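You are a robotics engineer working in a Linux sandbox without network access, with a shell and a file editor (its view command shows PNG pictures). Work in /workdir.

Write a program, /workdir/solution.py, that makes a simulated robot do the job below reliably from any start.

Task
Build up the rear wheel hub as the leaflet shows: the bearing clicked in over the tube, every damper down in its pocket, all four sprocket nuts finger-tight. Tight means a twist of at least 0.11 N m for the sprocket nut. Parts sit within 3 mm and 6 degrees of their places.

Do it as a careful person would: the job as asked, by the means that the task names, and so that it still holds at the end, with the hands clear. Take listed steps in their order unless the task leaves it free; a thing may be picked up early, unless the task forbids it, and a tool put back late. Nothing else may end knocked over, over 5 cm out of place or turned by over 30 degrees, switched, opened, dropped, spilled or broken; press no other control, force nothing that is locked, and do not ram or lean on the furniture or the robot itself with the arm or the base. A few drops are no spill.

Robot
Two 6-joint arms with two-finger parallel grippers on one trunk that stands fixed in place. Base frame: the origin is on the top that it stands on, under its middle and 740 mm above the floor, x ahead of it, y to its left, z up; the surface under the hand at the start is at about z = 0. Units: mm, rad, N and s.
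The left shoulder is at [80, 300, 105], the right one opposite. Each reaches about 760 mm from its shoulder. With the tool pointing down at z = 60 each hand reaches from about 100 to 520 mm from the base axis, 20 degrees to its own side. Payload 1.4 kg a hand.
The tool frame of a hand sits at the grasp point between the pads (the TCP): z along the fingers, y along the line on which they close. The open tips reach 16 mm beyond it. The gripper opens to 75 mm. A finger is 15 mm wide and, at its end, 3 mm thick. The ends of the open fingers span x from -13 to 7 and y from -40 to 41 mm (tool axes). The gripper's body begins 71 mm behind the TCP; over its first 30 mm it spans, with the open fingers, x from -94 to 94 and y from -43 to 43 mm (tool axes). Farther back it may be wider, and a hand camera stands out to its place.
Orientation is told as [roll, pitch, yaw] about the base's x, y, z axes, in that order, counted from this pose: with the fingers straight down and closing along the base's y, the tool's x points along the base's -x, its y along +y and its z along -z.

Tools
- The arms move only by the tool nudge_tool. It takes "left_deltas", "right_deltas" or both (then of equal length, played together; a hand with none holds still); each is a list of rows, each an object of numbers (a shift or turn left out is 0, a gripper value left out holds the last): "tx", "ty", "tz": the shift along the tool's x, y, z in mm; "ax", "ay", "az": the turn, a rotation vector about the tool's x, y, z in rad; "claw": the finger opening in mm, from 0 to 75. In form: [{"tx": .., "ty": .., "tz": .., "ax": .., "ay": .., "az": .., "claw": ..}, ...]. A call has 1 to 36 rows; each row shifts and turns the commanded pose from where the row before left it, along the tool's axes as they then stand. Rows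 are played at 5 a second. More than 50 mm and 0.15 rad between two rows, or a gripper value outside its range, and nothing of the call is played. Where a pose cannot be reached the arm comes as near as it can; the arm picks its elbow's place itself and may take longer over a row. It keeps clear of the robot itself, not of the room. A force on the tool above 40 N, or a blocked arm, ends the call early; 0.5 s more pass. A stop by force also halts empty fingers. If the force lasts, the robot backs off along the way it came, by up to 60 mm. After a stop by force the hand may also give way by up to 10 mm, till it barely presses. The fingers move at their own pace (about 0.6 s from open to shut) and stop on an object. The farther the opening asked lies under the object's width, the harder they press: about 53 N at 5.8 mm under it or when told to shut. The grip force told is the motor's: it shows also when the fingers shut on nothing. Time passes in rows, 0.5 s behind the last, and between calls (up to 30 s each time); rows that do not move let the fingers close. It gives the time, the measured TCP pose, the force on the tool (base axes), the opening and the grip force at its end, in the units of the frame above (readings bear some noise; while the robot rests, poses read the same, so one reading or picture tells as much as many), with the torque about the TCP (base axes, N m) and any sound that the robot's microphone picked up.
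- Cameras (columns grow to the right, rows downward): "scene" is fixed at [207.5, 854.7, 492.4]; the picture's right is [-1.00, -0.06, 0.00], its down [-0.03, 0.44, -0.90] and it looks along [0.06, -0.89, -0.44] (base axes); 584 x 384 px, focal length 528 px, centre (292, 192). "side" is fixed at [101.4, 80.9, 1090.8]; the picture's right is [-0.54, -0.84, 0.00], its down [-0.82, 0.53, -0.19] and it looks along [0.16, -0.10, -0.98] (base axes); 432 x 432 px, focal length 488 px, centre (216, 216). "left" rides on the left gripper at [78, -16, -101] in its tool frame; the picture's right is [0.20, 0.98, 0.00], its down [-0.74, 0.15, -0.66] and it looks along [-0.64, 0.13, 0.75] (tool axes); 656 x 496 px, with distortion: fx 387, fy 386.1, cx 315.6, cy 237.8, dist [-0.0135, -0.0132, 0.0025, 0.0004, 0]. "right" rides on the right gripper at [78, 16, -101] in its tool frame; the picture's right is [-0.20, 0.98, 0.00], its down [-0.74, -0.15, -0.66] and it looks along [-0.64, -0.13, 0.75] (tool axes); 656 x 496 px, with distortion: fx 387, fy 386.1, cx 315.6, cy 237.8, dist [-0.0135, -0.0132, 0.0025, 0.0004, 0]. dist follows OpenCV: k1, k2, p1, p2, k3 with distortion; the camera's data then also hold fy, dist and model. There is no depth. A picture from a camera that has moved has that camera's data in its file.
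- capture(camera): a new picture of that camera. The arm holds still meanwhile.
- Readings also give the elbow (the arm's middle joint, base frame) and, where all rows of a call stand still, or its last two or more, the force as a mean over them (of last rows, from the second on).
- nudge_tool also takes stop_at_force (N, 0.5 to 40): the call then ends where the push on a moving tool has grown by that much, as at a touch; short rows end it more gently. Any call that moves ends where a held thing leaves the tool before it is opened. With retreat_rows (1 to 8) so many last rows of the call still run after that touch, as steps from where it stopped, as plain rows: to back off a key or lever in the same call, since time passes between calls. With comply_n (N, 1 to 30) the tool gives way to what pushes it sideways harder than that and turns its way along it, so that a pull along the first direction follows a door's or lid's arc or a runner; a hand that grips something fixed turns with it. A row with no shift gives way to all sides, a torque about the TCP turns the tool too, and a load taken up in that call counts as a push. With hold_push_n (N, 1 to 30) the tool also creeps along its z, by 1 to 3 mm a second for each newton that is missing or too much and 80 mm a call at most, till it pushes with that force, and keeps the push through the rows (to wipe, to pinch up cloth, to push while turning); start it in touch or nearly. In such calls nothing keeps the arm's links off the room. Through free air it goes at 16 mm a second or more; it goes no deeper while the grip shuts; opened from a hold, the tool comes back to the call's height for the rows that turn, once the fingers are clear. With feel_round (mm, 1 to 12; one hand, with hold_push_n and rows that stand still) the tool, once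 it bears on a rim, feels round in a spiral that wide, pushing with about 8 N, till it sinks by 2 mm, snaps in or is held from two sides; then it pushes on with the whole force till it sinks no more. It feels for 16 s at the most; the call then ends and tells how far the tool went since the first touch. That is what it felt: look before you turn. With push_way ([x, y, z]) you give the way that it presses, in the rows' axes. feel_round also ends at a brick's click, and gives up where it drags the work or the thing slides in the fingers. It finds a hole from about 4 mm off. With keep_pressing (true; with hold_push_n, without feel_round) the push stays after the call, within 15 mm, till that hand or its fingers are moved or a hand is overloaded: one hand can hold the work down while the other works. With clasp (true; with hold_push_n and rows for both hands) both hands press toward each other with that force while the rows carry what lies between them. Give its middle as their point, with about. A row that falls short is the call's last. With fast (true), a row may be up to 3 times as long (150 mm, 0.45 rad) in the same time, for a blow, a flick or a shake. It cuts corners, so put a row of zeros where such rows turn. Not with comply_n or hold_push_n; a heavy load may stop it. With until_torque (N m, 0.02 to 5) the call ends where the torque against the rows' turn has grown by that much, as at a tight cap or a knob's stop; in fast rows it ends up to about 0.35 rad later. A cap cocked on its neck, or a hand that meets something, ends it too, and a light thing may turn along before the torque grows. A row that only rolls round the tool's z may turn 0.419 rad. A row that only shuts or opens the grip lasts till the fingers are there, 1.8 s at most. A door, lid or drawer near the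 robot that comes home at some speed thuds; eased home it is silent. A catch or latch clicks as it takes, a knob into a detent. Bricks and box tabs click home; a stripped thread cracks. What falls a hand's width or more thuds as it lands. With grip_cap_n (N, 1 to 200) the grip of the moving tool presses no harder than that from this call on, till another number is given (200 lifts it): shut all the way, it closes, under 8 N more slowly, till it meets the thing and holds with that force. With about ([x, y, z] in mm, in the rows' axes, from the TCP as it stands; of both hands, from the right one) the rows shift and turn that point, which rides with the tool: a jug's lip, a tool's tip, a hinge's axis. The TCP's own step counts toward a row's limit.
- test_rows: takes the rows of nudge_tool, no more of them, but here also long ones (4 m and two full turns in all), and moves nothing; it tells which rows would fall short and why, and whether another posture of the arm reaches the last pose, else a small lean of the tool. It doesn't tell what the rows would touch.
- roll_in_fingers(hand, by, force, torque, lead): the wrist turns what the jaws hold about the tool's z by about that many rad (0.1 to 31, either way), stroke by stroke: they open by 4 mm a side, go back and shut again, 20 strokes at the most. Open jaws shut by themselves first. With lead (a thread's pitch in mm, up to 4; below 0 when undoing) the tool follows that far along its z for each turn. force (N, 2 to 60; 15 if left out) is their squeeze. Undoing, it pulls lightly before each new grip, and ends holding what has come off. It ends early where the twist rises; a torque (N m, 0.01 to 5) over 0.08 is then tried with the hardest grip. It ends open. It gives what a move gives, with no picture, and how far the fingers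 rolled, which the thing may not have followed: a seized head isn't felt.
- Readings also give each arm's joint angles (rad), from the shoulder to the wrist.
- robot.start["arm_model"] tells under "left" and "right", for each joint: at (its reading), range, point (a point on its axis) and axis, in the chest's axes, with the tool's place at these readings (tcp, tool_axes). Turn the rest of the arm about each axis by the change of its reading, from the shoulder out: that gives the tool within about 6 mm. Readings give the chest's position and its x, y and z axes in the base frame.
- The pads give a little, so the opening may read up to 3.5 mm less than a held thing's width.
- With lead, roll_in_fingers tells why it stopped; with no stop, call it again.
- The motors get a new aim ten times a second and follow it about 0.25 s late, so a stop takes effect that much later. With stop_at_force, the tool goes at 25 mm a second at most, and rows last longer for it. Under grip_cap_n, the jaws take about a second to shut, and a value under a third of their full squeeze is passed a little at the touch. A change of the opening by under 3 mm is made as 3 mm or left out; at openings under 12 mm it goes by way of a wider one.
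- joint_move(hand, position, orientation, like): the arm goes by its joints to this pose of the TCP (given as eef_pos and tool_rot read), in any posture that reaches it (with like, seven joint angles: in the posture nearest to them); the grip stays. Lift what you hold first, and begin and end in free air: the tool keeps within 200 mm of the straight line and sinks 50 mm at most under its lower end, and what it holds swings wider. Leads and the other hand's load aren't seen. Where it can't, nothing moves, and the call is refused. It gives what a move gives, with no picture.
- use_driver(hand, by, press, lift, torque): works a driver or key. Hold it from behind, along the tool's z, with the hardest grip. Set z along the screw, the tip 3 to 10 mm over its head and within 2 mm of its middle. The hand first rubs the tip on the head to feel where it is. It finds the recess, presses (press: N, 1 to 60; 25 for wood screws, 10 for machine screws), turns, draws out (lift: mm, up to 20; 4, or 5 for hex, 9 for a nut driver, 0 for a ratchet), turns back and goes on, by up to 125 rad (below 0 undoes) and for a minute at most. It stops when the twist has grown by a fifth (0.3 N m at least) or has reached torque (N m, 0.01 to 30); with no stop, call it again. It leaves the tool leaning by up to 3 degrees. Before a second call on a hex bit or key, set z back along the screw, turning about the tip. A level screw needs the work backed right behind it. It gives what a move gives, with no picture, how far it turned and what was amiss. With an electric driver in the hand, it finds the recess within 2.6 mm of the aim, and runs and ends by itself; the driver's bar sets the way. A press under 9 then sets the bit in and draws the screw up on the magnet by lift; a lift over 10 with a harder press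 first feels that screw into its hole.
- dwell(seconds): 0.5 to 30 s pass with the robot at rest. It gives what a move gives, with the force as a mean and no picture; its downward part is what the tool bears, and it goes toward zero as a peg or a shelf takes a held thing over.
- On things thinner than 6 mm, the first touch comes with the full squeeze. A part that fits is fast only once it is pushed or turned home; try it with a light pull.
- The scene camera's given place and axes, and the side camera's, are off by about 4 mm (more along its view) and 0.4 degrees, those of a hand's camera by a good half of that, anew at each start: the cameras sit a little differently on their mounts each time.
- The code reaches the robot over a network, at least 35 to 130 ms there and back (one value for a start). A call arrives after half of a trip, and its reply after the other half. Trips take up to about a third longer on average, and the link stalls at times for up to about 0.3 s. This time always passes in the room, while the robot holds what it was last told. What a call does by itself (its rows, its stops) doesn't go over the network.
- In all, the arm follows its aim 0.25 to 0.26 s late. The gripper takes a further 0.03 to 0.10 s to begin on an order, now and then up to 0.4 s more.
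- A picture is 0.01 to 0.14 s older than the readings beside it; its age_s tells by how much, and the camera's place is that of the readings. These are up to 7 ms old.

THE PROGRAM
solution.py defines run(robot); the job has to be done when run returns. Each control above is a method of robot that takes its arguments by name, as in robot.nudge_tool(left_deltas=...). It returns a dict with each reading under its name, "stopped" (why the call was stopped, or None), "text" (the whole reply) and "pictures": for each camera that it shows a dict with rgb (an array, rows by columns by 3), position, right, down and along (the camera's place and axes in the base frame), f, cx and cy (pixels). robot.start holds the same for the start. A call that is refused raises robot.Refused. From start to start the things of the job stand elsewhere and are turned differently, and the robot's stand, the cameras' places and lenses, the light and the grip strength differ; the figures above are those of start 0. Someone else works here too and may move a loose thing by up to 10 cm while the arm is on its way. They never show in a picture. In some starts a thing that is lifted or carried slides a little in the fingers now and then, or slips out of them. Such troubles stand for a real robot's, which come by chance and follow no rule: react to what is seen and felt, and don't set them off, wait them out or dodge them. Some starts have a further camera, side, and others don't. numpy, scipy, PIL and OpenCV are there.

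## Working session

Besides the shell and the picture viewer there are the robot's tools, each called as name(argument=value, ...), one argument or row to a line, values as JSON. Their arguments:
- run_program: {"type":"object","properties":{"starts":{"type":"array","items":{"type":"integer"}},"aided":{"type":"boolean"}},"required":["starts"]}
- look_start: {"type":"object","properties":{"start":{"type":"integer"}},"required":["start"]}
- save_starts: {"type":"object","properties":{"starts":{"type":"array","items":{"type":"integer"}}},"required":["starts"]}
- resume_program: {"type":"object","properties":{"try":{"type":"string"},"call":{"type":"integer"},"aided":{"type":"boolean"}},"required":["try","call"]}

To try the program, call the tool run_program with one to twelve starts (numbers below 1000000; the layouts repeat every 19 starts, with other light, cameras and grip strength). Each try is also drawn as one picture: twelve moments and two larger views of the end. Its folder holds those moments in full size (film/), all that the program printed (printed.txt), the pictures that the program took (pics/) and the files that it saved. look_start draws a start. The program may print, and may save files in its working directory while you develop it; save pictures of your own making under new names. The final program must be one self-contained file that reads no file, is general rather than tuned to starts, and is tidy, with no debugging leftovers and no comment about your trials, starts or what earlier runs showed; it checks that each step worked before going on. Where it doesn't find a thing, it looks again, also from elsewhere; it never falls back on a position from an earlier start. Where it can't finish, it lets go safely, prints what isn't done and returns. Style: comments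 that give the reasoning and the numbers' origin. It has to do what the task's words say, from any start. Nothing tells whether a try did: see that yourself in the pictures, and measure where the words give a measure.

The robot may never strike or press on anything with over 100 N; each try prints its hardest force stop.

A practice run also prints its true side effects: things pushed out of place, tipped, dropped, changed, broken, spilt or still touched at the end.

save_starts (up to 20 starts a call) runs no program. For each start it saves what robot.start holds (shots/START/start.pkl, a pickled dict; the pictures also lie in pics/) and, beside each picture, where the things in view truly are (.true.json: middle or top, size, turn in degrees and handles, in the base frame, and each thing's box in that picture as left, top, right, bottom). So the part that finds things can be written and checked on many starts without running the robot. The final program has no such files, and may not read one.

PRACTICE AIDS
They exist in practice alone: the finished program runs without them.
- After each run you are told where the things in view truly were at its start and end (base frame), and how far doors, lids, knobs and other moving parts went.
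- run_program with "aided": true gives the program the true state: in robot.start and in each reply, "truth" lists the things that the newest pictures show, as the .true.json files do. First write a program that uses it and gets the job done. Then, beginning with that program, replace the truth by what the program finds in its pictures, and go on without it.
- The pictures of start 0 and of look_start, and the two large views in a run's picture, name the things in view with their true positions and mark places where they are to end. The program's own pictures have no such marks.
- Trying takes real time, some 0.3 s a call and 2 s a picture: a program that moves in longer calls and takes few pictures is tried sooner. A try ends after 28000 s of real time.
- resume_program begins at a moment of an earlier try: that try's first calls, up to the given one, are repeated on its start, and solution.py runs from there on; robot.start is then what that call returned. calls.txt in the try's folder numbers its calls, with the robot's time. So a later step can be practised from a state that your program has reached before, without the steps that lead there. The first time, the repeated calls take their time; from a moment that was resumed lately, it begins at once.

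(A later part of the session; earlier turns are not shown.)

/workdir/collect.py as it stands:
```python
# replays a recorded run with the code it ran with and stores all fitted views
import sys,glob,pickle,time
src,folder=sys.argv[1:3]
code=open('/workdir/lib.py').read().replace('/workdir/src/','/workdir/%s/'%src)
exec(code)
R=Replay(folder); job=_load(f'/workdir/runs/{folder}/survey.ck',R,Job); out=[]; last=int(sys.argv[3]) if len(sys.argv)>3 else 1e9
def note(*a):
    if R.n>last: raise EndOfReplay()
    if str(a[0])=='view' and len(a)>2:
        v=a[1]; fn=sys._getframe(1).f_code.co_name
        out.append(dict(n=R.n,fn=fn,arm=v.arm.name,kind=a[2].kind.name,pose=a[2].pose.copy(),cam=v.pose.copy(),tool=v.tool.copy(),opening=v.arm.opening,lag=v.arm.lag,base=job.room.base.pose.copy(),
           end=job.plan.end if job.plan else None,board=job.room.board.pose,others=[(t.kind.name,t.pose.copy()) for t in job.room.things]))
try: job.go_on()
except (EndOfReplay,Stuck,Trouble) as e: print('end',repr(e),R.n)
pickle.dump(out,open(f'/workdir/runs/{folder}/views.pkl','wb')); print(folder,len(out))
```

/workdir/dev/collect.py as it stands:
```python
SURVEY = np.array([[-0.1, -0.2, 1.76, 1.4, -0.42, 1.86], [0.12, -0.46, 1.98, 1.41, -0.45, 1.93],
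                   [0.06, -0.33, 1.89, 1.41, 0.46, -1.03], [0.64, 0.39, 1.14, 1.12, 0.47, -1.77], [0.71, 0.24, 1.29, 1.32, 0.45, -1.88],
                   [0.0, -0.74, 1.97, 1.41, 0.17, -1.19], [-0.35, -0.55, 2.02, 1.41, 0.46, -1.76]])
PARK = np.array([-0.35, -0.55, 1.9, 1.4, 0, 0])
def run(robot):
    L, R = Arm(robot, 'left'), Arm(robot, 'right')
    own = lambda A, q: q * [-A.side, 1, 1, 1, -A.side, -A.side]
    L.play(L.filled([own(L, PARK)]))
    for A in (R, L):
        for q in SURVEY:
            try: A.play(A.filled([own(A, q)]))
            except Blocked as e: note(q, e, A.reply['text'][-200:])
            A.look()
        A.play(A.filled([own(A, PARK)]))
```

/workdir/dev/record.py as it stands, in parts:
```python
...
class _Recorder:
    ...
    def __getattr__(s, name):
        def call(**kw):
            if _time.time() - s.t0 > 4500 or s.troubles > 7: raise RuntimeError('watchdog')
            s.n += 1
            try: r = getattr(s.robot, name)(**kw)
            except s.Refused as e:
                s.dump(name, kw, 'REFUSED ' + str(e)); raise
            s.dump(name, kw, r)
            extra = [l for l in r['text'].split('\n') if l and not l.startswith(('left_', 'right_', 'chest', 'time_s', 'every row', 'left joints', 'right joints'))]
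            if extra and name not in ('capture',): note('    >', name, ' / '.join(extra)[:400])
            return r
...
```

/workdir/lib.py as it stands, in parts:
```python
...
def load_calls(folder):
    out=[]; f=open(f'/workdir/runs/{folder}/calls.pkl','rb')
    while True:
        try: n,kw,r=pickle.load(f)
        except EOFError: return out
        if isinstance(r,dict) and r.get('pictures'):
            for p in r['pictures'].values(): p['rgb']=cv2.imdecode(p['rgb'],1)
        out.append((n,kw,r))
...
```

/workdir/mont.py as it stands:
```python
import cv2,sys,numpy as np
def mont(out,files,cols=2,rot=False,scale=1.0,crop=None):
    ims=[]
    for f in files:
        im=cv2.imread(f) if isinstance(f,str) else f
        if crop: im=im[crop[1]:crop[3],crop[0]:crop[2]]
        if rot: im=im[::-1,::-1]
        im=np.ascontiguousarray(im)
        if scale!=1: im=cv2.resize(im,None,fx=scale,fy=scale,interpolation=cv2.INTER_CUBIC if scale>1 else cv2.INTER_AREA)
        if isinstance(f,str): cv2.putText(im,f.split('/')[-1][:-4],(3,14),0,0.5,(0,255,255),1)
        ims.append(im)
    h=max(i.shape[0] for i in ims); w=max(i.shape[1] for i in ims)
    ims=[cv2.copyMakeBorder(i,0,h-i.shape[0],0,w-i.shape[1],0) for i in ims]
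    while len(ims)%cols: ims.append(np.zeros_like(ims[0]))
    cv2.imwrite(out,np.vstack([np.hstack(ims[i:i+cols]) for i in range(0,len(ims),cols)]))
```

```bash
cd /workdir; cat runs/036_start57/log.txt | grep -v "base\|held\|nut depth\|stroke" | cut -c1-170 | sed -n '8,200p'
```

```text
[32 216s]    at [ 351.27 -271.68   15.  ] 3 5 damper 0 106 0.83 True
[32 227s]    at [ 422.54 -344.62   15.  ] 3 5 damper 0 111 0.81 True
[32 232s]    at [168.95  12.37  15.  ] 2 1 bearing 0 80 0.76 True
[32 244s]    at [441.06  52.07  15.  ] 3 5 damper 0 113 0.86 True
[32 252s]    at [ 474.66 -125.58   15.  ] 2 5 damper 0 99 0.8 True
[32 259s]    at [214.97  50.09  15.  ] 2 5 tube 0 37 0.73 True
[32 263s]    at [ 248.15 -334.71   15.  ] 2 5 nut 0 19 0.7 True
[32 267s]    at [ 205.89 -106.54   15.  ] 3 5 nut 0 29 0.77 True
[32 270s]    at [ 399.28 -131.53   15.  ] 3 5 nut 0 19 0.72 True
[32 274s]    at [501.91 537.27  15.  ] 3 1 nut 100 -2 0.38 False
[32 294s]    at [ 448.87 -208.89   15.  ] 3 20 nut 0 15 0.66 True
[32 297s]    at [ 217.23 -274.98   15.  ] 3 5 nut 100 -2 0.35 False
[32 301s]    at [ 217.23 -288.85   15.  ] 3 5 nut 100 -3 0.33 False
[32 313s]    at [ 474.07 -364.44   15.  ] 2 5 nut 99 0 0.39 False
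[32 318s]    at [ 389.1  -364.88   15.  ] 2 5 nut 99 1 0.42 False
[32 321s]    at [ 388.85 -364.44   15.  ] 3 5 nut 99 -1 0.35 False
[32 341s]    at [230.43 139.3   15.  ] 1 4 nut 99 2 0.48 False
[32 356s] [('stand', array([ 29.,   0., 350.]), 0), ('hub', array([324.,  11.,  49.]), 0), ('sprocket', array([403., 282.,  29.]), 0), ('carrier', array([290., 171.,  33.
[32 356s] checkpoint survey
[32 357s] PLAN tube [226.  52.  33.] 0 right lean -8 cost 2.33 True [ 0.  0. 78.]
[35 385s]   see tube 119 0.81 True True [-0.27  0.02 -0.    1.78  1.41  0.27] z 11.54
[38 390s]   took tube 17.1 [-0.11  0.11  0.08 -0.42  0.66 -0.37]
[40 395s]   onward True 1.46 [ 0.  0. 78.] 0
[45 407s]   trim [-1.72  1.18  1.06]
[47 413s]    by ray [-0.72 -0.88  1.59]
[47 413s]    stands [-0.63  0.42 -0.02 -1.71 -0.85 -0.7 ] lag 5.69 [3.1, 4.1, 11.0]
[49 426s]    by ray [-0.1  -0.13  0.23]
[49 426s]    stands [-1.1   0.96 -0.69 -3.45 -1.78 -0.7 ] lag 5.53 [-2.4, -4.2, 5.7]
[51 435s]    stands [-1.54  1.22  0.04 -0.87  0.04 -7.28] lag 1.6 [0.1, 1.8, 0.8]
[53 440s]    stands [ -2.19   1.56   0.07  -0.95  -0.42 -19.7 ] lag 0.59 [2.0, 2.4, 0.5]
[62 454s]   press -22.3 -0.38 [1.8, 1.7, 1.4] False
[63 456s]   press -14.3 -0.77 [0.4, 1.1, 1.3] False
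[64 457s]   press -6.3 -1.56 [3.5, 2.8, 1.1] False
[65 459s]   press 1.7 2.78 [2.2, 2.9, 10.2] False
[66 463s]   press 8.0 7.88 [2.2, -1.1, 17.9] False
[67 465s]   felt 1.13 right 0
[69 470s] checkpoint left12
[69 470s] PLAN bearing [158.  15.   6.] 0 right lean -8 cost 2.79 True [ 0.  0. 72.]
[72 476s]   see bearing 247 0.82 True True [ 0.2  -0.01  0.    0.67  1.93 -0.07] z 0.36
[78 483s]   took bearing 35.4 [ 0.03  0.05 -0.22 -0.27 -0.78 -0.31]
[80 487s]   onward True 2.2 [ 0.  0. 72.] 0
[85 497s]   trim [-1.15  0.85  1.2 ]
[87 502s]    stands [-0.26 -0.11  0.1   0.7   0.25 -4.71] lag 3.42 [4.0, 4.8, 6.7]
[91 511s]   seated bearing 0.69 188 0.77 high 0.96 tilt 0.58 [-0.04  0.12]
[97 524s]   press 11.04 10.62 [0.0, -4.1, 17.1] False
[98 528s]     > nudge_tool heard: snap
[98 528s]   press 14.04 12.45 [2.4, -4.0, 23.0] True
[99 530s]   felt 0.76 right 0
[102 537s]   seated bearing 0.78 203 0.78 high -0.53 tilt 0.18 [ 0.16 -0.12]
[102 537s] checkpoint left11
[102 539s] PLAN damper [ 345. -271.   23.] 0 right lean -8 cost 2.32 True [ -0. -38.  80.]
[105 546s]   see damper -138 0.18 False True [-0.02 -0.09 -2.01  6.47  0.58 -0.71] z 12.21
[105 546s] TROUBLE the damper isn't where it was
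[109 560s]    at [ 356.74 -212.1    15.  ] 1 5 damper 0 161 0.81 True
[109 560s]   seek ['damper'] right [ 419. -221.  268.] [('damper', array([ 365., -211.,   23.]), 0)]
[109 563s] PLAN damper [ 441. -334.   23.] 0 right lean -8 cost 2.39 True [-38.   0.  80.]
[112 572s]   see damper 225 0.75 True True [-0.38  0.43  0.08  0.35  3.87 -0.06] z 13.0
[118 580s]   took damper 29.0 [-0.14 -0.29 -0.02  0.28 -0.43  0.12]
[120 584s]   onward True 1.54 [-38.   0.  80.] 0
[125 595s]   trim [-3.3   0.55 -0.09]
[127 600s]   wide 0.56 82 0.55 -> 0.58 112 0.6
[127 600s]    stands [-0.92 -0.2   0.08 -0.66 -1.19 -8.12] lag -0.67 [1.1, 1.4, 0.5]
[136 616s]   press -8.0 -1.65 [-1.6, -0.3, 0.2] False
[137 619s]   press 0.0 1.21 [-2.9, -4.9, 2.0] False
[138 623s]   press 8.0 7.62 [2.6, 1.6, 17.8] False
[139 624s]   felt 0.67 right -4
[141 629s] checkpoint left10
[141 631s] PLAN damper [ 365. -211.   23.] 0 right lean -8 cost 2.32 True [ -0. -38.  80.]
[144 636s]   see damper 183 0.69 True True [ 0.2  -0.16  0.21  0.46  2.47 -0.39] z 12.76
[147 640s]   took damper 29.0 [-0.12  0.07 -0.04  0.89  0.16 -1.65]
[149 644s]   onward True 1.82 [ -0. -38.  80.] 0
[154 653s]   trim [0.14 1.71 2.12]
[156 658s]   wide 0.53 117 0.59 -> 0.38 113 0.57
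[156 658s]    stands [-0.54  0.56  0.06  1.41  0.78 -7.93] lag 0.52 [-0.9, 0.1, 0.5]
[165 674s]   press -8.0 -1.92 [2.1, 2.3, 0.9] False
[166 676s]   press 0.0 1.49 [3.3, 4.3, 9.7] False
[167 680s]   press 8.0 7.56 [1.3, 2.3, 19.9] False
[168 681s]   felt 0.56 right -4
[170 687s] checkpoint left9
[170 688s] PLAN damper [ 486. -144.   21.] 0 right lean -8 cost 3.51 True [ 0. 38. 80.]
[173 695s]   see damper 154 0.69 True True [-0.24 -0.08  0.48  0.57  1.89  1.31] z 12.64
[180 703s]   took damper 29.0 [-0.07  0.12  0.02  0.49  0.39  0.  ]
[182 708s]   onward True 2.14 [ 0. 38. 80.] 0
[187 717s]   trim [0.95 1.73 3.62]
[189 722s]   wide 0.64 66 0.59 -> 0.61 63 0.57
[189 722s]    stands [ 0.29  0.27  0.11  1.95  0.84 -8.97] lag -0.5 [4.9, 6.4, 1.9]
[200 743s]   press -8.0 -0.74 [1.5, -2.6, 0.0] False
[201 745s]   press 0.0 1.81 [4.3, -4.6, 6.2] False
[202 749s]   press 8.0 7.8 [2.9, -3.5, 18.9] False
[203 750s]   felt 0.84 left -4
[205 755s] checkpoint left8
[205 757s] PLAN damper [459.  36.  21.] 0 right lean -16 cost 4.83 False [ 330. -200.   22.]
[210 766s]   see damper 269 0.85 True True [ 0.07  0.31  0.13 -0.7   2.22  0.67] z 11.62
[216 774s]   took damper 28.4 [ 0.02 -0.02  0.09  0.28  0.   -0.21]
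[218 780s]   onward False inf [ 290. -140.   22.] 0
[224 797s] PLAN damper [ 290. -140.   22.] 0 right lean -8 cost 2.78 True [38.  0. 80.]
[227 803s]   see damper 187 0.77 True True [-0.14 -0.33  0.28  2.42 -1.8   0.64] z 12.64
[231 808s]   took damper 29.0 [-0.05  0.01  0.16  0.15  0.49 -0.92]
[233 812s]   onward True 1.95 [38.  0. 80.] 0
[238 823s]   trim [-0.88 -0.81  4.53]
[240 828s]    stands [-0.21  0.03  0.01 -0.67  1.41 -6.73] lag 1.8 [1.0, 1.5, 2.2]
[249 842s]   press -8.0 -1.77 [-4.1, -4.1, -2.7] False
[250 845s]   press 0.0 1.68 [2.8, 4.4, 6.0] False
[251 849s]   press 8.0 7.43 [2.4, 2.5, 17.6] False
[252 850s]   felt 0.64 right -8
[254 856s] checkpoint left7
[254 857s] PLAN carrier [290. 171.  33.] 0 left lean -12 cost 2.32 True [ 0.  0. 89.]
[259 864s]   see carrier 0.78 130.76 [ 0.04 -0.08 -0.06  1.18 -0.23  0.2 ]
[262 870s]   took carrier 49.6 [-0.17  0.13  0.13 -0.7  -0.35 -0.21]
[264 875s]   onward True 1.69 [ 0.  0. 89.] 0
[269 886s]   trim [ 2.57 -0.63  1.76]
[271 891s]    stands [-0.05  0.49  0.08  0.16 -0.48 -6.61] lag -0.7 [3.9, -4.2, -0.7]
[273 898s]    stands [ -0.14   0.41   0.04  -0.11  -0.11 -13.39] lag 1.1 [3.1, -4.4, 4.7]
[277 905s]   seated carrier 0.84 408 0.78 high 0.42 tilt 0.33 [-0.07 -0.08]
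[277 905s] checkpoint left6
[277 905s] PLAN sprocket [403. 282.  29.] 0 left lean -8 cost 3.03 True [ 0.  0. 44.]
[280 911s]   see sprocket 0.95 146.05 [ 0.02  0.1  -0.12  0.1  -1.79 -0.77]
[284 920s]   took sprocket 47.8 [ 0.09  0.11 -0.01 -0.1  -0.23  0.43]
[286 925s]   onward True 1.62 [ 0.  0. 44.] 0
[291 935s]   trim [ 0.95 -1.53  3.77]
[293 940s]    stands [-0.11  0.14 -0.09  0.68 -1.6   0.37] lag 5.93 [2.9, -1.3, 8.8]
[295 952s]    stands [-0.1   0.27 -0.52  0.36 -1.86  0.37] lag 6.02 [-1.9, 2.6, 3.0]
[297 959s]    stands [ 0.25  0.48  0.31  0.44  0.31 -5.16] lag 2.28 [1.9, -2.8, -0.8]
[299 964s]    stands [  0.13   0.3    0.06   0.69   0.06 -15.44] lag 2.83 [-1.9, 0.8, -1.1]
[303 970s]   seated sprocket 0.87 230 0.8 high 0.01 tilt 0.28 [0.19 0.43]
[303 970s] checkpoint left5
[303 971s] PLAN nut [ 398. -130.   19.] 0 right lean -4 cost 3.65 True [ 32. -32.  48.]
[308 979s]   see nut 51 0.66 True True [-0.21 -0.09  0.01  0.27  1.96 -0.34] z 12.17
[316 987s]   took nut 13.9 [-0.01  0.18 -0.06  0.5  -0.33  0.07]
[318 992s]   wide 0.59 37 0.62 -> 0.58 37 0.62
[318 992s]   onward True 2.62 [ 32. -32.  48.] 0
[323 1005s]   trim [-0.81 -1.94  3.45]
[325 1010s]    stands [-0.46 -0.59  0.88 -0.4   0.09 -5.19] lag 2.68 [0.7, 0.6, 6.4]
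[327 1028s]    turned [-0.09  0.18 -5.84] lag 3.74
[329 1035s]    pulled [-0.27 -0.09 -5.39] lag -2.72
[361 1457s]     > nudge_tool stopped in row 3 (right hand): the torque grew by the amount asked; the commanded pose is now the measured one
[364 1469s]   tighten 0.12 free 0.05 along 0.83 15.9
[366 1479s]   tighten 0.13 free 0.05 along 1.66 15.9
[368 1488s]   tighten 0.21 free 0.05 along 1.77 15.7
[370 1495s]   tighten 0.16 free 0.05 along 1.99 15.7
[372 1502s]   tighten 0.1 free 0.05 along 1.92 15.7
[374 1509s]   tighten -0.09 free 0.05 along 1.42 15.4
[376 1516s]   tighten 0.06 free 0.05 along 1.46 15.4
[379 1532s]     > nudge_tool stopped in row 2 (right hand): the torque grew by the amount asked; the commanded pose is now the measured one
[382 1539s]   tighten 0.21 free 0.05 along 1.2 11.9
[384 1546s]   tighten 0.33 free 0.05 along 1.89 12.2
[388 1555s] checkpoint left4
[388 1555s] PLAN nut [ 205. -105.    7.] 0 left lean -12 cost 5.91 True [-32. -32.  48.]
[393 1566s]   see nut 81 0.82 True True [ 0.19 -0.12  1.44  1.13 -0.26 -0.84] z 0.19
[402 1575s]   took nut 15.7 [-0.13  0.28 -0.12  0.28 -0.37 -0.26]
[404 1579s]   onward True 4.82 [-32. -32.  48.] 0
[409 1588s]   trim [-6.07  0.56  1.41]
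[411 1593s]    stands [ 0.12 -0.68  1.13  2.24  1.6  -6.96] lag 1.45 [3.1, -3.2, 8.0]
[413 1608s]    turned [ 1.03 -1.12 -6.88] lag 3.59
[415 1616s]    pulled [ 0.53 -0.6  -6.11] lag -2.21
[451 1913s]     > nudge_tool stopped in row 16 (left hand): the torque grew by the amount asked; the commanded pose is now the measured one
[454 1921s]   tighten 0.16 free -0.04 along 0.66 13.6
[456 1927s]   tighten 0.18 free -0.04 along 0.58 13.6
[458 1934s]   tighten 0.27 free -0.04 along 0.88 13.6
[462 1943s] checkpoint left3
[462 1943s] PLAN nut [ 447. -206.   19.] 0 right lean -12 cost 6.55 True [32. 32. 48.]
[467 1950s]   see nut 61 0.71 True True [ 0.09 -0.11 12.85 -0.35  4.09 -0.29] z 11.95
[472 1959s]   took nut 13.9 [ 0.14 -0.    0.18  0.11 -0.62  0.66]
[474 1963s]   onward True 5.1 [32. 32. 48.] 0
[479 1973s]   trim [-0.79 -2.26  0.41]
[481 1979s]    by ray [ 0.25 -1.57  1.55]
[481 1979s]    stands [ 0.71 -0.62 -0.29  0.54 -2.1   0.  ] lag 6.14 [0.8, 2.1, 13.2]
[483 1991s]    stands [-0.56 -0.44 -0.74  0.23 -0.27 -4.35] lag 3.79 [3.7, 3.1, 10.7]
[485 2008s]    turned [ 0.17  0.37 -5.45] lag 4.1
[487 2015s]    pulled [ 0.04  0.3  -5.37] lag -3.45
[525 2369s]     > nudge_tool stopped in row 12 (right hand): the torque grew by the amount asked; the commanded pose is now the measured one
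[528 2378s]   tighten 0.17 free 0.01 along 0.45 11.9
[530 2385s]   tighten 0.21 free 0.01 along 0.69 11.9
[532 2392s]   tighten 0.27 free 0.01 along 1.25 11.9
[536 2401s] checkpoint left2
[536 2401s] PLAN nut [ 248. -335.   18.] 0 right lean -20 cost 9.67 True [-32.  32.  48.]
[539 2406s]   see nut 62 0.74 True True [-0.12 -0.08 -0.75  1.3   2.85  0.46] z 11.89
[546 2418s]   took nut 15.1 [-0.17  0.08 -0.18 -0.51 -0.37 -0.42]
[548 2423s]   onward True 7.86 [-32.  32.  48.] 0
[553 2435s]   trim [-1.1  -0.36  0.96]
[555 2442s]    by ray [ 0.02 -0.87  0.68]
[555 2442s]    stands [ 1.   -0.77  1.44 -0.45 -1.52  0.  ] lag 5.99 [1.2, 2.3, 12.0]
[557 2455s]    stands [ 0.33 -0.84  2.08  0.51  0.08 -4.49] lag 2.89 [4.6, 3.7, 9.8]
[559 2474s]    turned [ 0.49  0.02 -5.09] lag 4.37
[561 2482s]    pulled [-0.26  0.37 -3.69] lag -1.26
[611 2925s]     > nudge_tool stopped in row 3 (right hand): the torque grew by the amount asked; the commanded pose is now the measured one
[614 2933s]   tighten 0.19 free 0.06 along 1.32 15.1
[616 2941s]   tighten 0.21 free 0.06 along 1.59 15.1
[618 2948s]   tighten 0.25 free 0.06 along 1.71 15.1
[620 2955s]   tighten 0.27 free 0.06 along 1.75 13.6
[622 2961s]   tighten 0.32 free 0.06 along 2.02 13.3
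[626 2973s] checkpoint left1
[626 2973s] PLAN collar [ 269. -273.   23.] 0 right lean -16 cost 2.8 True [ 0.  0. 47.]
```

View /workdir/runs/036_start57/film.png

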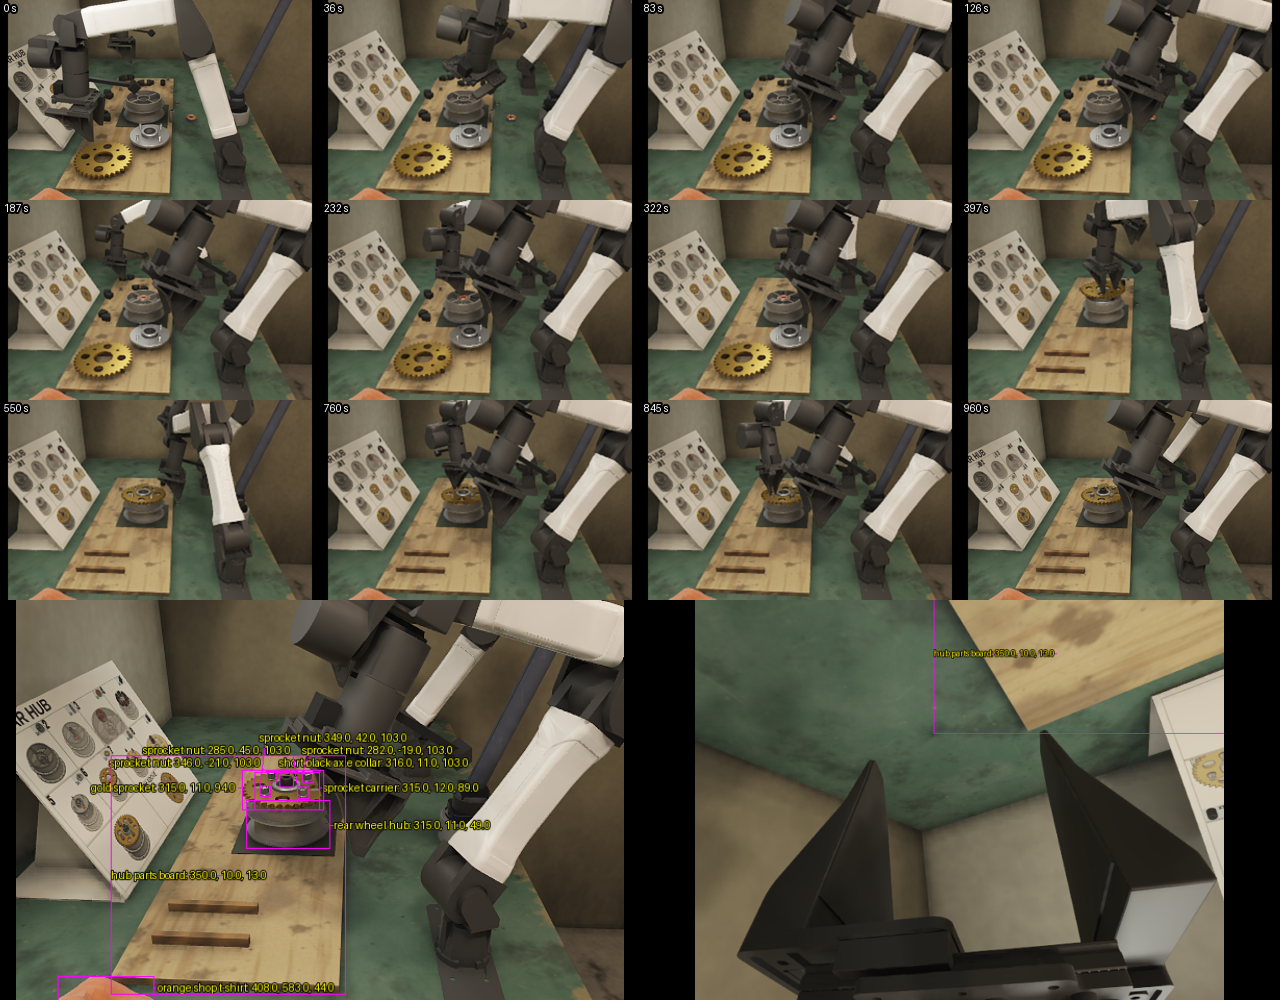

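```bash
cd /workdir; sed -i "s/'right joints'))\]/'right joints', 'stops so far'))]/" dev/record.py; cat > lg.sh <<'EOF'
#!/bin/bash
# lg.sh RUN from to [exclude-regex]: log lines by call number
awk -v a=$2 -v b=$3 '{n=substr($1,2)+0} n>=a && n<=b' /workdir/runs/$1/log.txt | grep -v "nudge_tool stops so far: [0-9]*, the hardest at [0-9]* N$" | grep -v "${4:-XXXX}" | sed 's/  */ /g' | cut -c1-${W:-190}
EOF
chmod +x lg.sh; ./lg.sh 036_start42 207 240; echo ...; ./lg.sh 036_start42 241 500 "base\|held\|press\|trim" | head -70
```

```text
[207 753s] checkpoint left9
[207 753s] PLAN damper [455. -75. 22.] 0 right lean 8 cost 3.17 True [-38. 0. 80.]
[210 760s] see damper 219 0.76 True True [-0.04 0.21 0.06 0.16 0.77 0.56] z 12.43
[216 767s] took damper 29.0 [ 0.17 -0.16 -0.07 -0.38 -0.13 0.06]
[218 771s] held damper 0.57 226 0.74 [-1.69 -0.66 -1.52 0.5 -0.23 1.07] 29.0
[218 771s] onward True 1.66 [-38. 0. 80.] 0
[221 777s] wide 0.52 146 0.62 -> 0.53 156 0.63
[221 777s] held damper 0.52 146 0.62 [-0.25 -0.42 0.09 -0.5 0.05 0.14] 29.0
[221 777s] base hub 0.79 117 [-0.02 -0.04 0.3 0.81 -0.63 -0. ]
[223 781s] wide 0.44 102 0.55 -> 0.44 117 0.57
[223 781s] held damper 0.44 102 0.55 [ 1.24 0.96 -0.25 1.34 -0.18 -0.17] 29.0
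[223 781s] base hub 0.75 113 [-0.08 -0.02 -0.08 0.57 -0.34 0.06]
[223 781s] trim [-1.02 -0.01 1.36]
[225 787s] wide 0.34 57 0.49 -> 0.43 91 0.54
[225 787s] held damper 0.43 91 0.54 [ 1.03 -8.8 0.81 0.87 1.11 -2.1 ] 29.0
[225 787s] base hub 0.74 116 [-0.15 -0.1 0.05 -0.5 0.54 0.2 ]
[225 787s] stands [-8.99 -0.45 -0.57 -0.69 1.65 -7. ] lag -0.12 [0.4, 0.2, 1.6]
[225 787s] TROUBLE the damper has tipped in the fingers
[227 798s] onward False inf [ 150. -120. 10.] 0
[229 804s] > nudge_tool stops so far: 1, the hardest at 44 N / stopped in row 5 (right hand): the force on the tool passed its limit at 44 N (the readings are from after the stop); the comma
[229 804s] TROUBLE stopped in row 5 (right hand): the force on the tool passed its limit at 44 N (the readings are from after the stop); the commanded pose is now the measured one
[231 814s] onward False inf [ 150. -120. 10.] 0
[237 827s] PLAN damper [ 150. -120. 10.] 0 right lean 0 cost 2.17 True [-38. 0. 80.]
...
[241 838s] see damper 197 0.76 True True [ 0.2 -0.23 -3.24 0.67 -2.87 1.09] z 1.09
[246 844s] took damper 29.0 [-0.18 0.2 -0.09 0.09 0.01 0.15]
[248 848s] onward True 1.38 [-38. 0. 80.] 0
[253 857s] wide 0.59 95 0.62 -> 0.58 97 0.62
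[255 863s] stands [-0.66 1.43 -0.25 -0.94 -0.51 -9.93] lag -1.08 [1.4, 1.7, 1.7]
[267 886s] felt 0.3 right 0
[269 890s] checkpoint left8
[269 891s] PLAN damper [ 455. -469. 16.] 23 right lean -16 cost 3.8 True [38. 0. 80.]
[272 895s] see damper 67 0.53 False False [ 2.55 2.65 0.1 -4. 2.46 5.6 ] z 27.59
[272 895s] TROUBLE the damper isn't where it was
[276 920s] at [ 459.85 -464.83 15. ] 1 10 damper 13 105 0.64 True
[276 937s] at [ 438.13 -472.73 15. ] 1 10 damper 13 105 0.64 True
[276 955s] at [ 481.56 -472.73 15. ] 1 10 damper 13 107 0.64 True
[276 955s] seek ['damper'] right [ 448. -375. 246.] [('damper', array([ 455., -465., 20.]), 13)]
[276 955s] PLAN damper [ 455. -465. 20.] 13 right lean -16 cost 3.97 True [38. 0. 80.]
[279 979s] see damper 96 0.57 True False [12.91 -1.42 -1.3 -0.81 -2.11 5.77] z 23.77
[279 979s] TROUBLE the damper lies otherwise than it seemed
[280 981s] PLAN damper [ 454. -467. 17.] 26 right lean -24 cost 5.1 True [38. 0. 80.]
[283 984s] see damper 57 0.52 False False [-2.04 -1.13 -0.12 1.46 -0.65 -2.12] z 21.66
[283 985s] TROUBLE the damper isn't where it was
[287 995s] seek ['damper'] right [ 458. -526. 227.] []
[290 1006s] seek ['damper'] right [ 460. -407. 249.] []
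[293 1018s] seek ['damper'] right [ 394. -444. 268.] []
[296 1025s] seek ['damper'] right [ 330. -472. 260.] []
[299 1036s] seek ['damper'] right [ 454. -301. 229.] []
[304 1078s] seek ['damper'] left [275. 457. 244.] []
[309 1136s] at [206.97 226.55 15. ] 1 6 damper 89 12 0.47 False
[309 1151s] at [244.54 28.79 15. ] 1 7 damper 0 22 0.59 True
[309 1158s] at [210.92 48.56 15. ] 1 2 damper 0 10 0.44 False
[309 1158s] seek ['damper'] right [116. -79. 280.] [('damper', array([263., 35., 22.]), 0)]
[309 1160s] TROUBLE the damper can't be reached as it seems to lie
[313 1225s] at [299.69 5.87 15. ] 1 1 damper 179 4 0.45 False
[313 1225s] seek ['damper'] right [126. -4. 240.] []
[318 1257s] seek ['damper'] left [352. 130. 246.] []
[323 1301s] at [267.14 20.17 15. ] 1 10 damper 0 30 0.63 True
[323 1317s] at [245.51 35.91 15. ] 1 7 damper 0 36 0.55 False
[323 1325s] seek ['damper'] right [ 97. -89. 194.] [('damper', array([266., 39., 22.]), 0)]
[323 1327s] TROUBLE the damper can't be reached as it seems to lie
[329 1368s] at [317.34 13.8 15. ] 1 10 damper 90 28 0.56 True
[329 1379s] at [295.58 5.89 15. ] 1 10 damper 90 23 0.54 False
[329 1379s] seek ['damper'] left [259. -4. 279.] [('damper', array([341., -10., 29.]), 90)]
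[329 1381s] TROUBLE the damper can't be reached as it seems to lie
[333 1420s] at [319.44 13.56 15. ] 1 7 damper 179 19 0.53 False
[333 1420s] seek ['damper'] left [424. 126. 231.] []
[336 1455s] at [314.35 14.02 15. ] 1 9 damper 93 23 0.51 False
[336 1464s] at [391.41 108.86 15. ] 1 1 damper 0 13 0.45 False
[336 1464s] seek ['damper'] left [343. 16. 260.] []
[341 1494s] seek ['damper'] right [306. 57. 263.] []
[346 1518s] at [229.19 44.29 15. ] 1 9 damper 0 15 0.49 False
[346 1526s] at [296.42 12.66 15. ] 1 6 damper 89 14 0.51 False
[346 1526s] seek ['damper'] left [ 159. -104. 275.] []
[351 1550s] seek ['damper'] right [ 419. -233. 219.] []
[356 1572s] at [246.25 27.08 15. ] 1 3 damper 0 10 0.45 False
[356 1589s] at [317.21 13.28 15. ] 1 8 damper 0 13 0.5 False
[356 1589s] seek ['damper'] left [126. -36. 220.] []
[359 1618s] at [324.38 24.89 15. ] 3 5 damper 179 -4 0.34 False
[359 1618s] seek ['damper'] left [468. 79. 196.] []
[362 1638s] at [318.98 12.94 15. ] 1 10 damper 179 19 0.6 False
[362 1638s] seek ['damper'] left [396. 86. 250.] []
[367 1663s] at [271.11 19.48 15. ] 1 10 damper 0 37 0.65 True
[367 1676s] at [363.94 128.12 15. ] 1 5 damper 0 32 0.53 False
[367 1676s] seek ['damper'] right [ 200. -181. 254.] [('damper', array([267., 34., 22.]), 0)]
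[367 1678s] TROUBLE the damper can't be reached as it seems to lie
[373 1711s] seek ['damper'] left [116. 129. 239.] []
[376 1726s] seek ['damper'] left [348. 104. 277.] []
[381 1765s] at [321.28 180.88 15. ] 1 2 damper 0 23 0.5 False
[381 1765s] seek ['damper'] right [123. -46. 234.] []
[386 1790s] seek ['damper'] left [367. 63. 243.] []
[389 1806s] seek ['damper'] left [408. 14. 233.] []
[392 1821s] seek ['damper'] left [211. 237. 229.] []
```

```bash
cd /workdir; cat ov.py; python3 ov.py 036_start42 223 225 272 276 279 283
```

```text
import sys,glob
from mont import mont
d=sys.argv[1]; d=glob.glob(f'/workdir/runs/{d}*')[0]; fs=[f'{d}/o{int(n):04d}.jpg' for n in sys.argv[2:]]
mont('/workdir/v/a.png',fs,cols=2 if len(fs)<5 else 3,crop=(330,150,1030,780),scale=1.0 if len(fs)<5 else 0.75)
```

View /workdir/v/a.png

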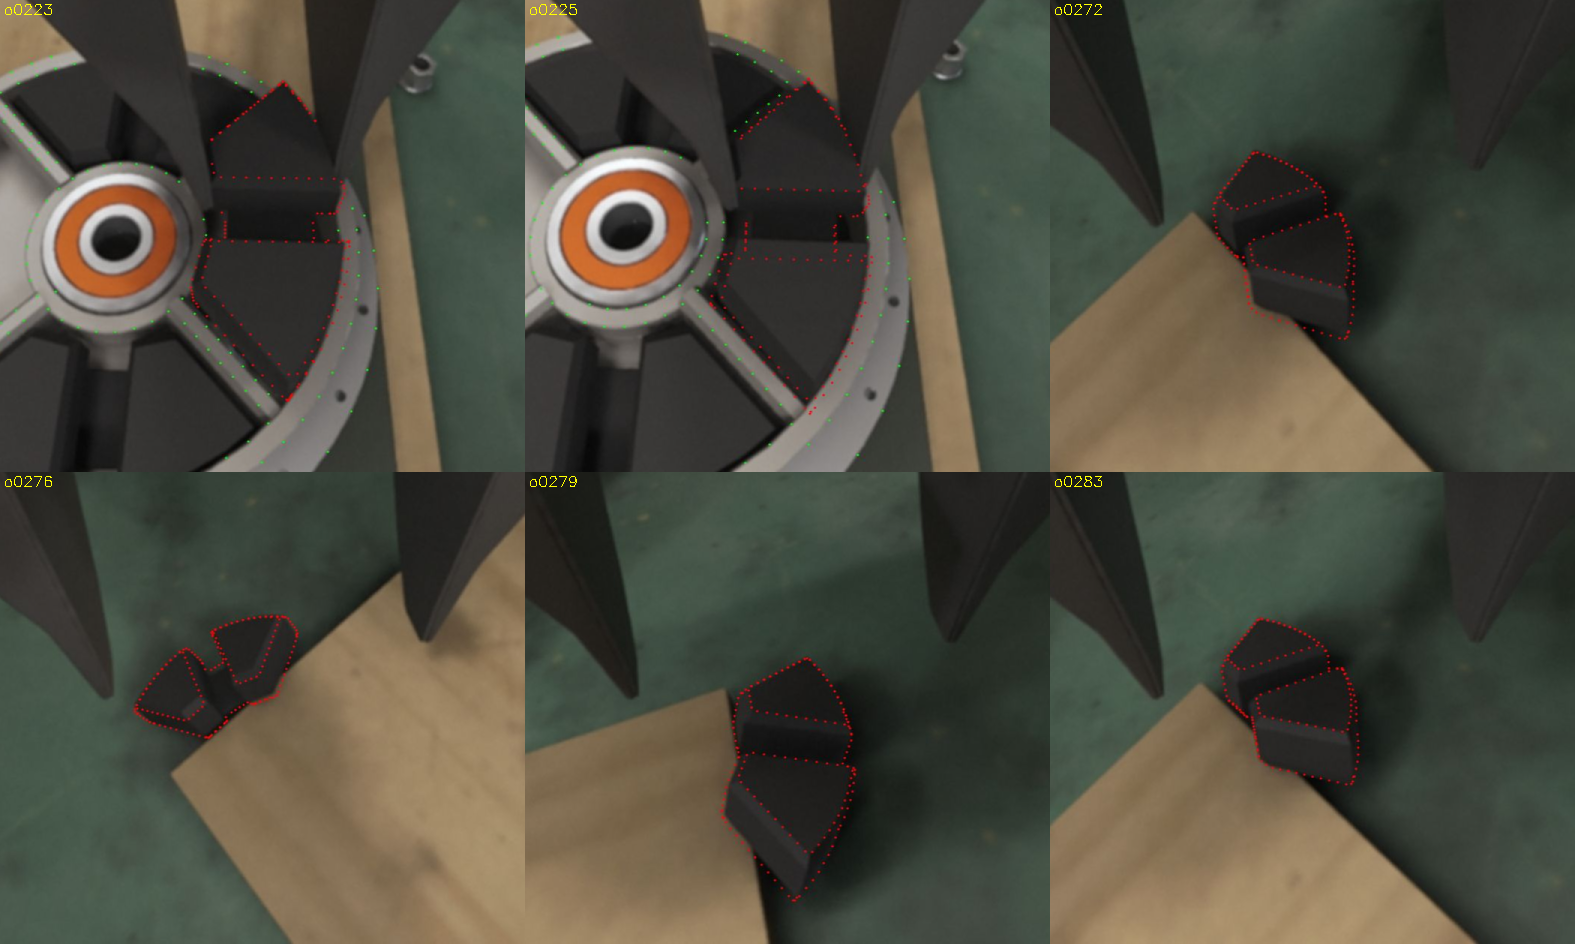

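```bash
cd /workdir; cat > cl.py <<'EOF'
from lib import *
import sys
C=load_calls(sys.argv[1]); a,b=int(sys.argv[2]),int(sys.argv[3])
for n in range(a,b+1):
    name,kw,r=C[n]
    if name!='nudge_tool': print(n,name); continue
    h='left' if 'left_deltas' in kw else 'right'; rows=kw[h+'_deltas']
    print(n,h[0],len(rows),{k:v for k,v in kw.items() if 'deltas' not in k},[(i,round(x['claw'],1)) for i,x in enumerate(rows) if 'claw' in x],'->',r[h+'_eef_pos'],r[h+'_tool_rot'],'F',r[h+'_contact_force'],'T',r[h+'_ft_torque'],'w',r[h+'_gripper_width'],r[h+'_gripper_force'],(r['stopped'] or '')[:60])
    if len(sys.argv)>4:
        for x in rows: print('      ',np.array([x[k] for k in('tx','ty','tz','ax','ay','az')]))
        print('    joints',r[h+'_joint angles'])
EOF
python3 cl.py 036_start42 224 233; python3 cl.py 036_start42 229 229 v;  python3 cl.py 036_start42 227 227 v
```

```text
224 r 6 {} [] -> [277.3, -107.1, 99.4] [-0.082, 0.145, -1.38] F [0.4, 0.2, 1.6] T [-0.01, 0.03, 0.0] w 29.0 53.9 
225 capture
226 r 2 {} [(0, 0.0)] -> [277.3, -107.1, 99.4] [-0.082, 0.145, -1.38] F [0.4, -1.2, 1.5] T [-0.07, 0.03, 0.02] w 29.0 54.5 
227 r 4 {} [] -> [278.7, -107.3, 123.2] [-0.078, 0.146, -1.382] F [-0.7, -0.1, -1.7] T [0.03, 0.0, -0.02] w 29.0 54.0 
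228 test_rows
229 r 6 {} [] -> [255.2, -111.6, 106.3] [0.016, 0.213, -1.203] F [-0.7, -3.4, 4.6] T [-0.04, -0.16, 0.04] w 28.7 54.3 stopped in row 5 (right hand): the force on the tool passed 
230 r 2 {} [(0, 0.0)] -> [255.1, -111.4, 106.4] [0.014, 0.213, -1.204] F [-0.3, -1.8, 4.7] T [-0.07, -0.09, 0.01] w 28.7 54.3 
231 r 4 {} [] -> [251.8, -113.2, 126.7] [-0.009, 0.211, -1.208] F [0.7, -0.8, -1.6] T [0.0, -0.02, -0.01] w 28.7 53.9 
232 test_rows
233 r 6 {} [] -> [152.5, -143.2, 48.2] [-0.077, 0.324, -0.878] F [3.0, -0.3, -0.2] T [-0.06, 0.0, 0.05] w 28.7 54.0 
229 r 6 {} [] -> [255.2, -111.6, 106.3] [0.016, 0.213, -1.203] F [-0.7, -3.4, 4.6] T [-0.04, -0.16, 0.04] w 28.7 54.3 stopped in row 5 (right hand): the force on the tool passed 
       [-0.38  1.11  1.23  0.    0.    0.  ]
       [ -2.7  -28.36  21.21   0.03   0.03  -0.13]
       [ -1.3  -29.84  22.22   0.03   0.04  -0.13]
       [  0.4  -30.89  22.87   0.02   0.04  -0.13]
       [  2.28 -30.95  22.79   0.02   0.04  -0.12]
       [0. 0. 0. 0. 0. 0.]
    joints [0.478, -0.091, 0.0, 2.039, 1.154, 1.361, 1.688]
227 r 4 {} [] -> [278.7, -107.3, 123.2] [-0.078, 0.146, -1.382] F [-0.7, -0.1, -1.7] T [0.03, 0.0, -0.02] w 29.0 54.0 
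       [ 0.91 -0.44 -6.17  0.    0.    0.  ]
       [ 0.91 -0.44 -6.17  0.    0.    0.  ]
       [ 0.9  -0.44 -6.17  0.    0.    0.  ]
       [ 0.9  -0.44 -6.17  0.    0.    0.  ]
    joints [0.485, 0.024, 0.0, 1.843, 1.307, 1.408, 1.859]
```

```bash
cd /workdir; grep "TROUBLE\|PLAN\|checkpoint\|seek" runs/036_start44/log.txt | sed 's/  */ /g' | cut -c1-150 | awk '{k=$3; if(k=="seek"){c++; if(c>3)next} else c=0; print}' | head -70
```

```text
[32 363s] checkpoint survey
[32 364s] PLAN tube [ 176. -122. 22.] 0 left lean -8 cost 2.23 True [ 0. 0. 78.]
[72 499s] checkpoint left12
[72 500s] PLAN bearing [ 224. -172. 19.] 0 right lean -8 cost 2.89 True [ 0. 0. 72.]
[105 578s] checkpoint left11
[105 581s] PLAN damper [ 302. -112. 23.] 0 right lean -8 cost 2.38 True [-38. 0. 80.]
[136 646s] checkpoint left10
[136 648s] PLAN damper [ 411. -217. 21.] 0 right lean -8 cost 2.44 True [ -0. -38. 80.]
[167 711s] checkpoint left9
[167 712s] PLAN damper [ 411. -305. 21.] 0 right lean -16 cost 3.24 True [38. 0. 80.]
[200 774s] checkpoint left8
[200 774s] PLAN damper [ 429. -101. 22.] 0 right lean -16 cost 3.43 True [ 0. 38. 80.]
[234 848s] checkpoint left7
[234 848s] PLAN carrier [291. 210. 33.] 0 left lean -8 cost 1.99 True [ 0. 0. 89.]
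[246 875s] TROUBLE the hub isn't where it was
[253 893s] seek ['hub'] right [ 207. -139. 230.] [('hub', array([321., 50., 49.]), 0)]
[258 904s] TROUBLE the hub isn't where it was
[265 923s] seek ['hub'] right [ 200. -131. 235.] []
[268 931s] seek ['hub'] right [ 473. -104. 252.] [('hub', array([320., 49., 48.]), 0)]
[273 945s] TROUBLE the hub isn't where it was
[280 963s] seek ['hub'] right [ 304. -164. 226.] [('hub', array([322., 49., 50.]), 0)]
[288 987s] PLAN carrier [150. -80. 21.] 0 left lean -12 cost 2.07 True [ 0. 0. 89.]
[300 1006s] TROUBLE the hub isn't where it was
[307 1022s] seek ['hub'] right [ 267. -168. 201.] [('hub', array([321., 51., 49.]), 0)]
[312 1034s] TROUBLE the hub isn't where it was
[319 1051s] seek ['hub'] right [ 229. -137. 240.] [('hub', array([322., 50., 51.]), 0)]
[324 1064s] TROUBLE the hub isn't where it was
[331 1081s] seek ['hub'] right [ 176. -118. 213.] [('hub', array([322., 50., 50.]), 0)]
[339 1101s] PLAN carrier [150. -80. 21.] 0 right lean -12 cost 2.29 True [ 0. 0. 89.]
[363 1149s] TROUBLE the hub isn't where it was
[369 1162s] seek ['hub'] left [210. 132. 238.] []
[372 1169s] seek ['hub'] left [346. 131. 269.] []
[377 1183s] seek ['hub'] right [140. 122. 241.] []
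[461 1384s] checkpoint left6
[461 1384s] PLAN sprocket [407. 318. 29.] 0 left lean -8 cost 2.87 True [ 0. 0. 44.]
[487 1438s] checkpoint left5
[487 1440s] PLAN nut [173. 13. 6.] 0 right lean -4 cost 3.64 True [-32. 32. 48.]
[555 1915s] checkpoint left4
[555 1916s] PLAN nut [438. 158. 19.] 0 left lean -4 cost 3.97 True [32. 32. 48.]
[620 2342s] checkpoint left3
[620 2342s] PLAN nut [ 503. -201. 7.] 0 right lean -16 cost 7.03 True [-32. -32. 48.]
[693 2811s] checkpoint left2
[693 2814s] PLAN nut [505. -29. 8.] 100 left lean -126 cost 37.75 False [150. 0. 8.]
[698 2826s] TROUBLE the nut isn't where it was
[704 2843s] seek ['nut'] right [349. -85. 202.] [('nut', array([504., -28., 7.]), 99)]
[704 2847s] PLAN nut [504. -28. 7.] 99 right lean 24 cost 30.73 False [150. 60. 7.]
[707 2856s] TROUBLE the nut isn't where it was
[711 2865s] seek ['nut'] right [370. 34. 217.] []
[714 2874s] seek ['nut'] right [478. -89. 270.] []
[719 2887s] seek ['nut'] left [438. 85. 246.] []
[904 3503s] PLAN nut [504. -29. 7.] 100 right lean -12 cost 28.09 False [150. 60. 7.]
[909 3515s] TROUBLE the nut isn't where it was
[915 3536s] seek ['nut'] left [456. -7. 258.] [('nut', array([504., -31., 7.]), 99)]
[915 3537s] TROUBLE the nut can't be reached as it seems to lie
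[921 3561s] seek ['nut'] right [405. -93. 218.] [('nut', array([504., -28., 7.]), 100)]
[921 3564s] PLAN nut [504. -28. 7.] 100 right lean -30 cost 31.05 False [150. 60. 7.]
[924 3575s] TROUBLE the nut isn't where it was
[928 3585s] seek ['nut'] right [ 435. -108. 257.] []
[931 3598s] seek ['nut'] right [429. -21. 269.] []
[934 3606s] seek ['nut'] right [495. 45. 260.] []
[1164 4439s] TROUBLE the nut can't be reached as it seems to lie
[1168 4456s] seek ['nut'] right [347. 7. 214.] [('nut', array([505., -29., 7.]), 99)]
[1168 4460s] PLAN nut [505. -29. 7.] 99 right lean 30 cost 30.53 False [150. 60. 7.]
[1171 4471s] TROUBLE the nut isn't where it was
[1177 4492s] seek ['nut'] left [481. -0. 234.] []
 self.seek([self.lost[-1].kind], self.lost[-1].middle)
 File "solution.py", line 1770, in seek
```

```bash
cd /workdir; grep "TROUBLE\|PLAN\|checkpoint\|seek\| see " runs/036_start48/log.txt | sed 's/  */ /g' | cut -c1-150 | awk '{k=$3; if(k=="seek"){c++; if(c>3)next} else c=0; print}' | head -60
```

```text
[35 536s] seek ['nut', 'nut'] right [ 490. -141. 241.] []
[38 549s] seek ['nut', 'nut'] right [ 465. -494. 231.] []
[43 564s] seek ['nut', 'nut'] left [410. 321. 246.] []
[97 753s] checkpoint survey
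[97 755s] PLAN tube [385. 214. 22.] 89 left lean -54 cost 5.94 False [250. 20. 34.]
[100 761s] see tube 19 0.47 False True [-0.47 -0. -0.11 0. 7.17 -0.02] z 21.48
[100 761s] TROUBLE the tube isn't where it was
[104 770s] seek ['tube'] left [434. 228. 265.] []
[109 783s] seek ['tube'] right [380. 61. 243.] []
[114 796s] seek ['tube'] left [402. 275. 238.] []
[125 846s] PLAN tube [209. 148. 22.] 89 right lean 42 cost 5.83 False [ 150. -120. 22.]
[128 861s] see tube -15 0.32 False True [ 0.02 0. -1.2 6.5 29.96 -0.77] z 21.12
[128 861s] TROUBLE the tube isn't where it was
[134 885s] seek ['tube'] left [107. 166. 211.] [('tube', array([213., 200., 21.]), 90)]
[134 888s] PLAN tube [213. 200. 21.] 90 left lean -60 cost 6.87 False [250. 20. 34.]
[137 904s] see tube 23 0.49 False True [ 0.11 -0. -1.53 -1.67 -5.39 0.28] z 20.97
[137 904s] TROUBLE the tube isn't where it was
[141 917s] seek ['tube'] left [158. 157. 250.] [('tube', array([212., 108., 22.]), 89)]
[141 921s] PLAN tube [212. 108. 22.] 89 right lean 48 cost 6.45 False [ 150. -120. 22.]
[146 934s] see tube -16 0.34 False True [ 0.02 0. -0.56 -1.54 -0.45 -1.33] z 21.15
[146 934s] TROUBLE the tube isn't where it was
[150 955s] seek ['tube'] right [162. 67. 255.] [('tube', array([215., 140., 22.]), 89)]
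[150 961s] PLAN tube [215. 140. 22.] 89 right lean 54 cost 8.06 False [ 150. -120. 23.]
[153 975s] see tube -17 0.34 False True [ 0.09 0. 0.2 -5.51 1.83 -1.06] z 20.97
[153 975s] TROUBLE the tube isn't where it was
[159 996s] seek ['tube'] left [ 82. 211. 249.] [('tube', array([182., 31., 22.]), 0)]
[159 996s] PLAN tube [182. 31. 22.] 0 left lean 0 cost 1.56 True [ 0. 0. 78.]
[162 1004s] see tube 90 0.71 True True [-0.06 -0.08 0. -0.19 0.49 -0.65] z -0.48
[200 1097s] checkpoint left12
[200 1098s] PLAN bearing [196. -44. 12.] 20 left lean 0 cost 2.55 True [ 0. 0. 72.]
[203 1102s] see bearing 269 0.83 True False [-0.3 -0.54 -0.07 2.65 0.25 0.75] z 7.43
[231 1156s] checkpoint left11
[231 1159s] PLAN damper [307. -57. 24.] 0 left lean 0 cost 2.17 True [38. 0. 80.]
[234 1166s] see damper 243 0.85 True True [-0.15 -0.44 0.03 2.02 0.74 -2.24] z 11.92
[263 1218s] checkpoint left10
[263 1220s] PLAN damper [ 283. -226. 19.] 13 right lean -24 cost 5.04 True [-38. 0. 80.]
[268 1228s] see damper 107 0.57 True False [ 1.5 -0.08 0.61 0.56 2.58 2.37] z 10.91
[298 1292s] checkpoint left9
[298 1293s] PLAN damper [ 405. -235. 9.] 0 right lean -24 cost 5.45 True [ 0. 38. 80.]
[303 1301s] see damper 56 0.49 False True [ 0.08 0.44 -0.36 -2.35 3.59 1.46] z 1.19
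[303 1301s] TROUBLE the damper isn't where it was
[307 1330s] seek ['damper'] right [ 442. -128. 233.] [('damper', array([ 404., -234., 10.]), 0)]
[307 1330s] PLAN damper [ 404. -234. 10.] 0 right lean -24 cost 6.99 True [ 0. 38. 80.]
[310 1346s] see damper 52 0.48 False True [-0.1 -0.03 -0.1 -1.63 2.96 0.11] z 0.83
[310 1346s] TROUBLE the damper isn't where it was
[316 1358s] seek ['damper'] left [ 298. -176. 248.] []
[321 1387s] seek ['damper'] right [ 355. -310. 239.] []
[324 1408s] seek ['damper'] right [ 270. -306. 233.] []
[339 1599s] PLAN damper [ 398. -242. 17.] 13 right lean 16 cost 5.93 True [ 0. 38. 80.]
[342 1627s] see damper -77 0.27 False False [-12.92 -2.03 -0.47 7.09 2.5 -7.56] z 7.97
[342 1627s] TROUBLE the damper isn't where it was
[346 1635s] seek ['damper'] right [ 397. -230. 265.] []
[349 1660s] seek ['damper'] right [ 348. -311. 246.] []
[354 1681s] seek ['damper'] left [ 384. -121. 243.] []
[369 1788s] PLAN damper [ 421. -236. 20.] 14 right lean -24 cost 5.56 True [ 0. 38. 80.]
[372 1800s] see damper -8 0.38 False False [-7.83 -2.27 -1.83 -0.79 -7.14 0.47] z 4.04
[372 1800s] TROUBLE the damper isn't where it was
[376 1822s] seek ['damper'] right [ 385. -275. 237.] []
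[379 1850s] seek ['damper'] right [ 306. -253. 215.] []
[382 1867s] seek ['damper'] right [ 320. -355. 256.] []
```

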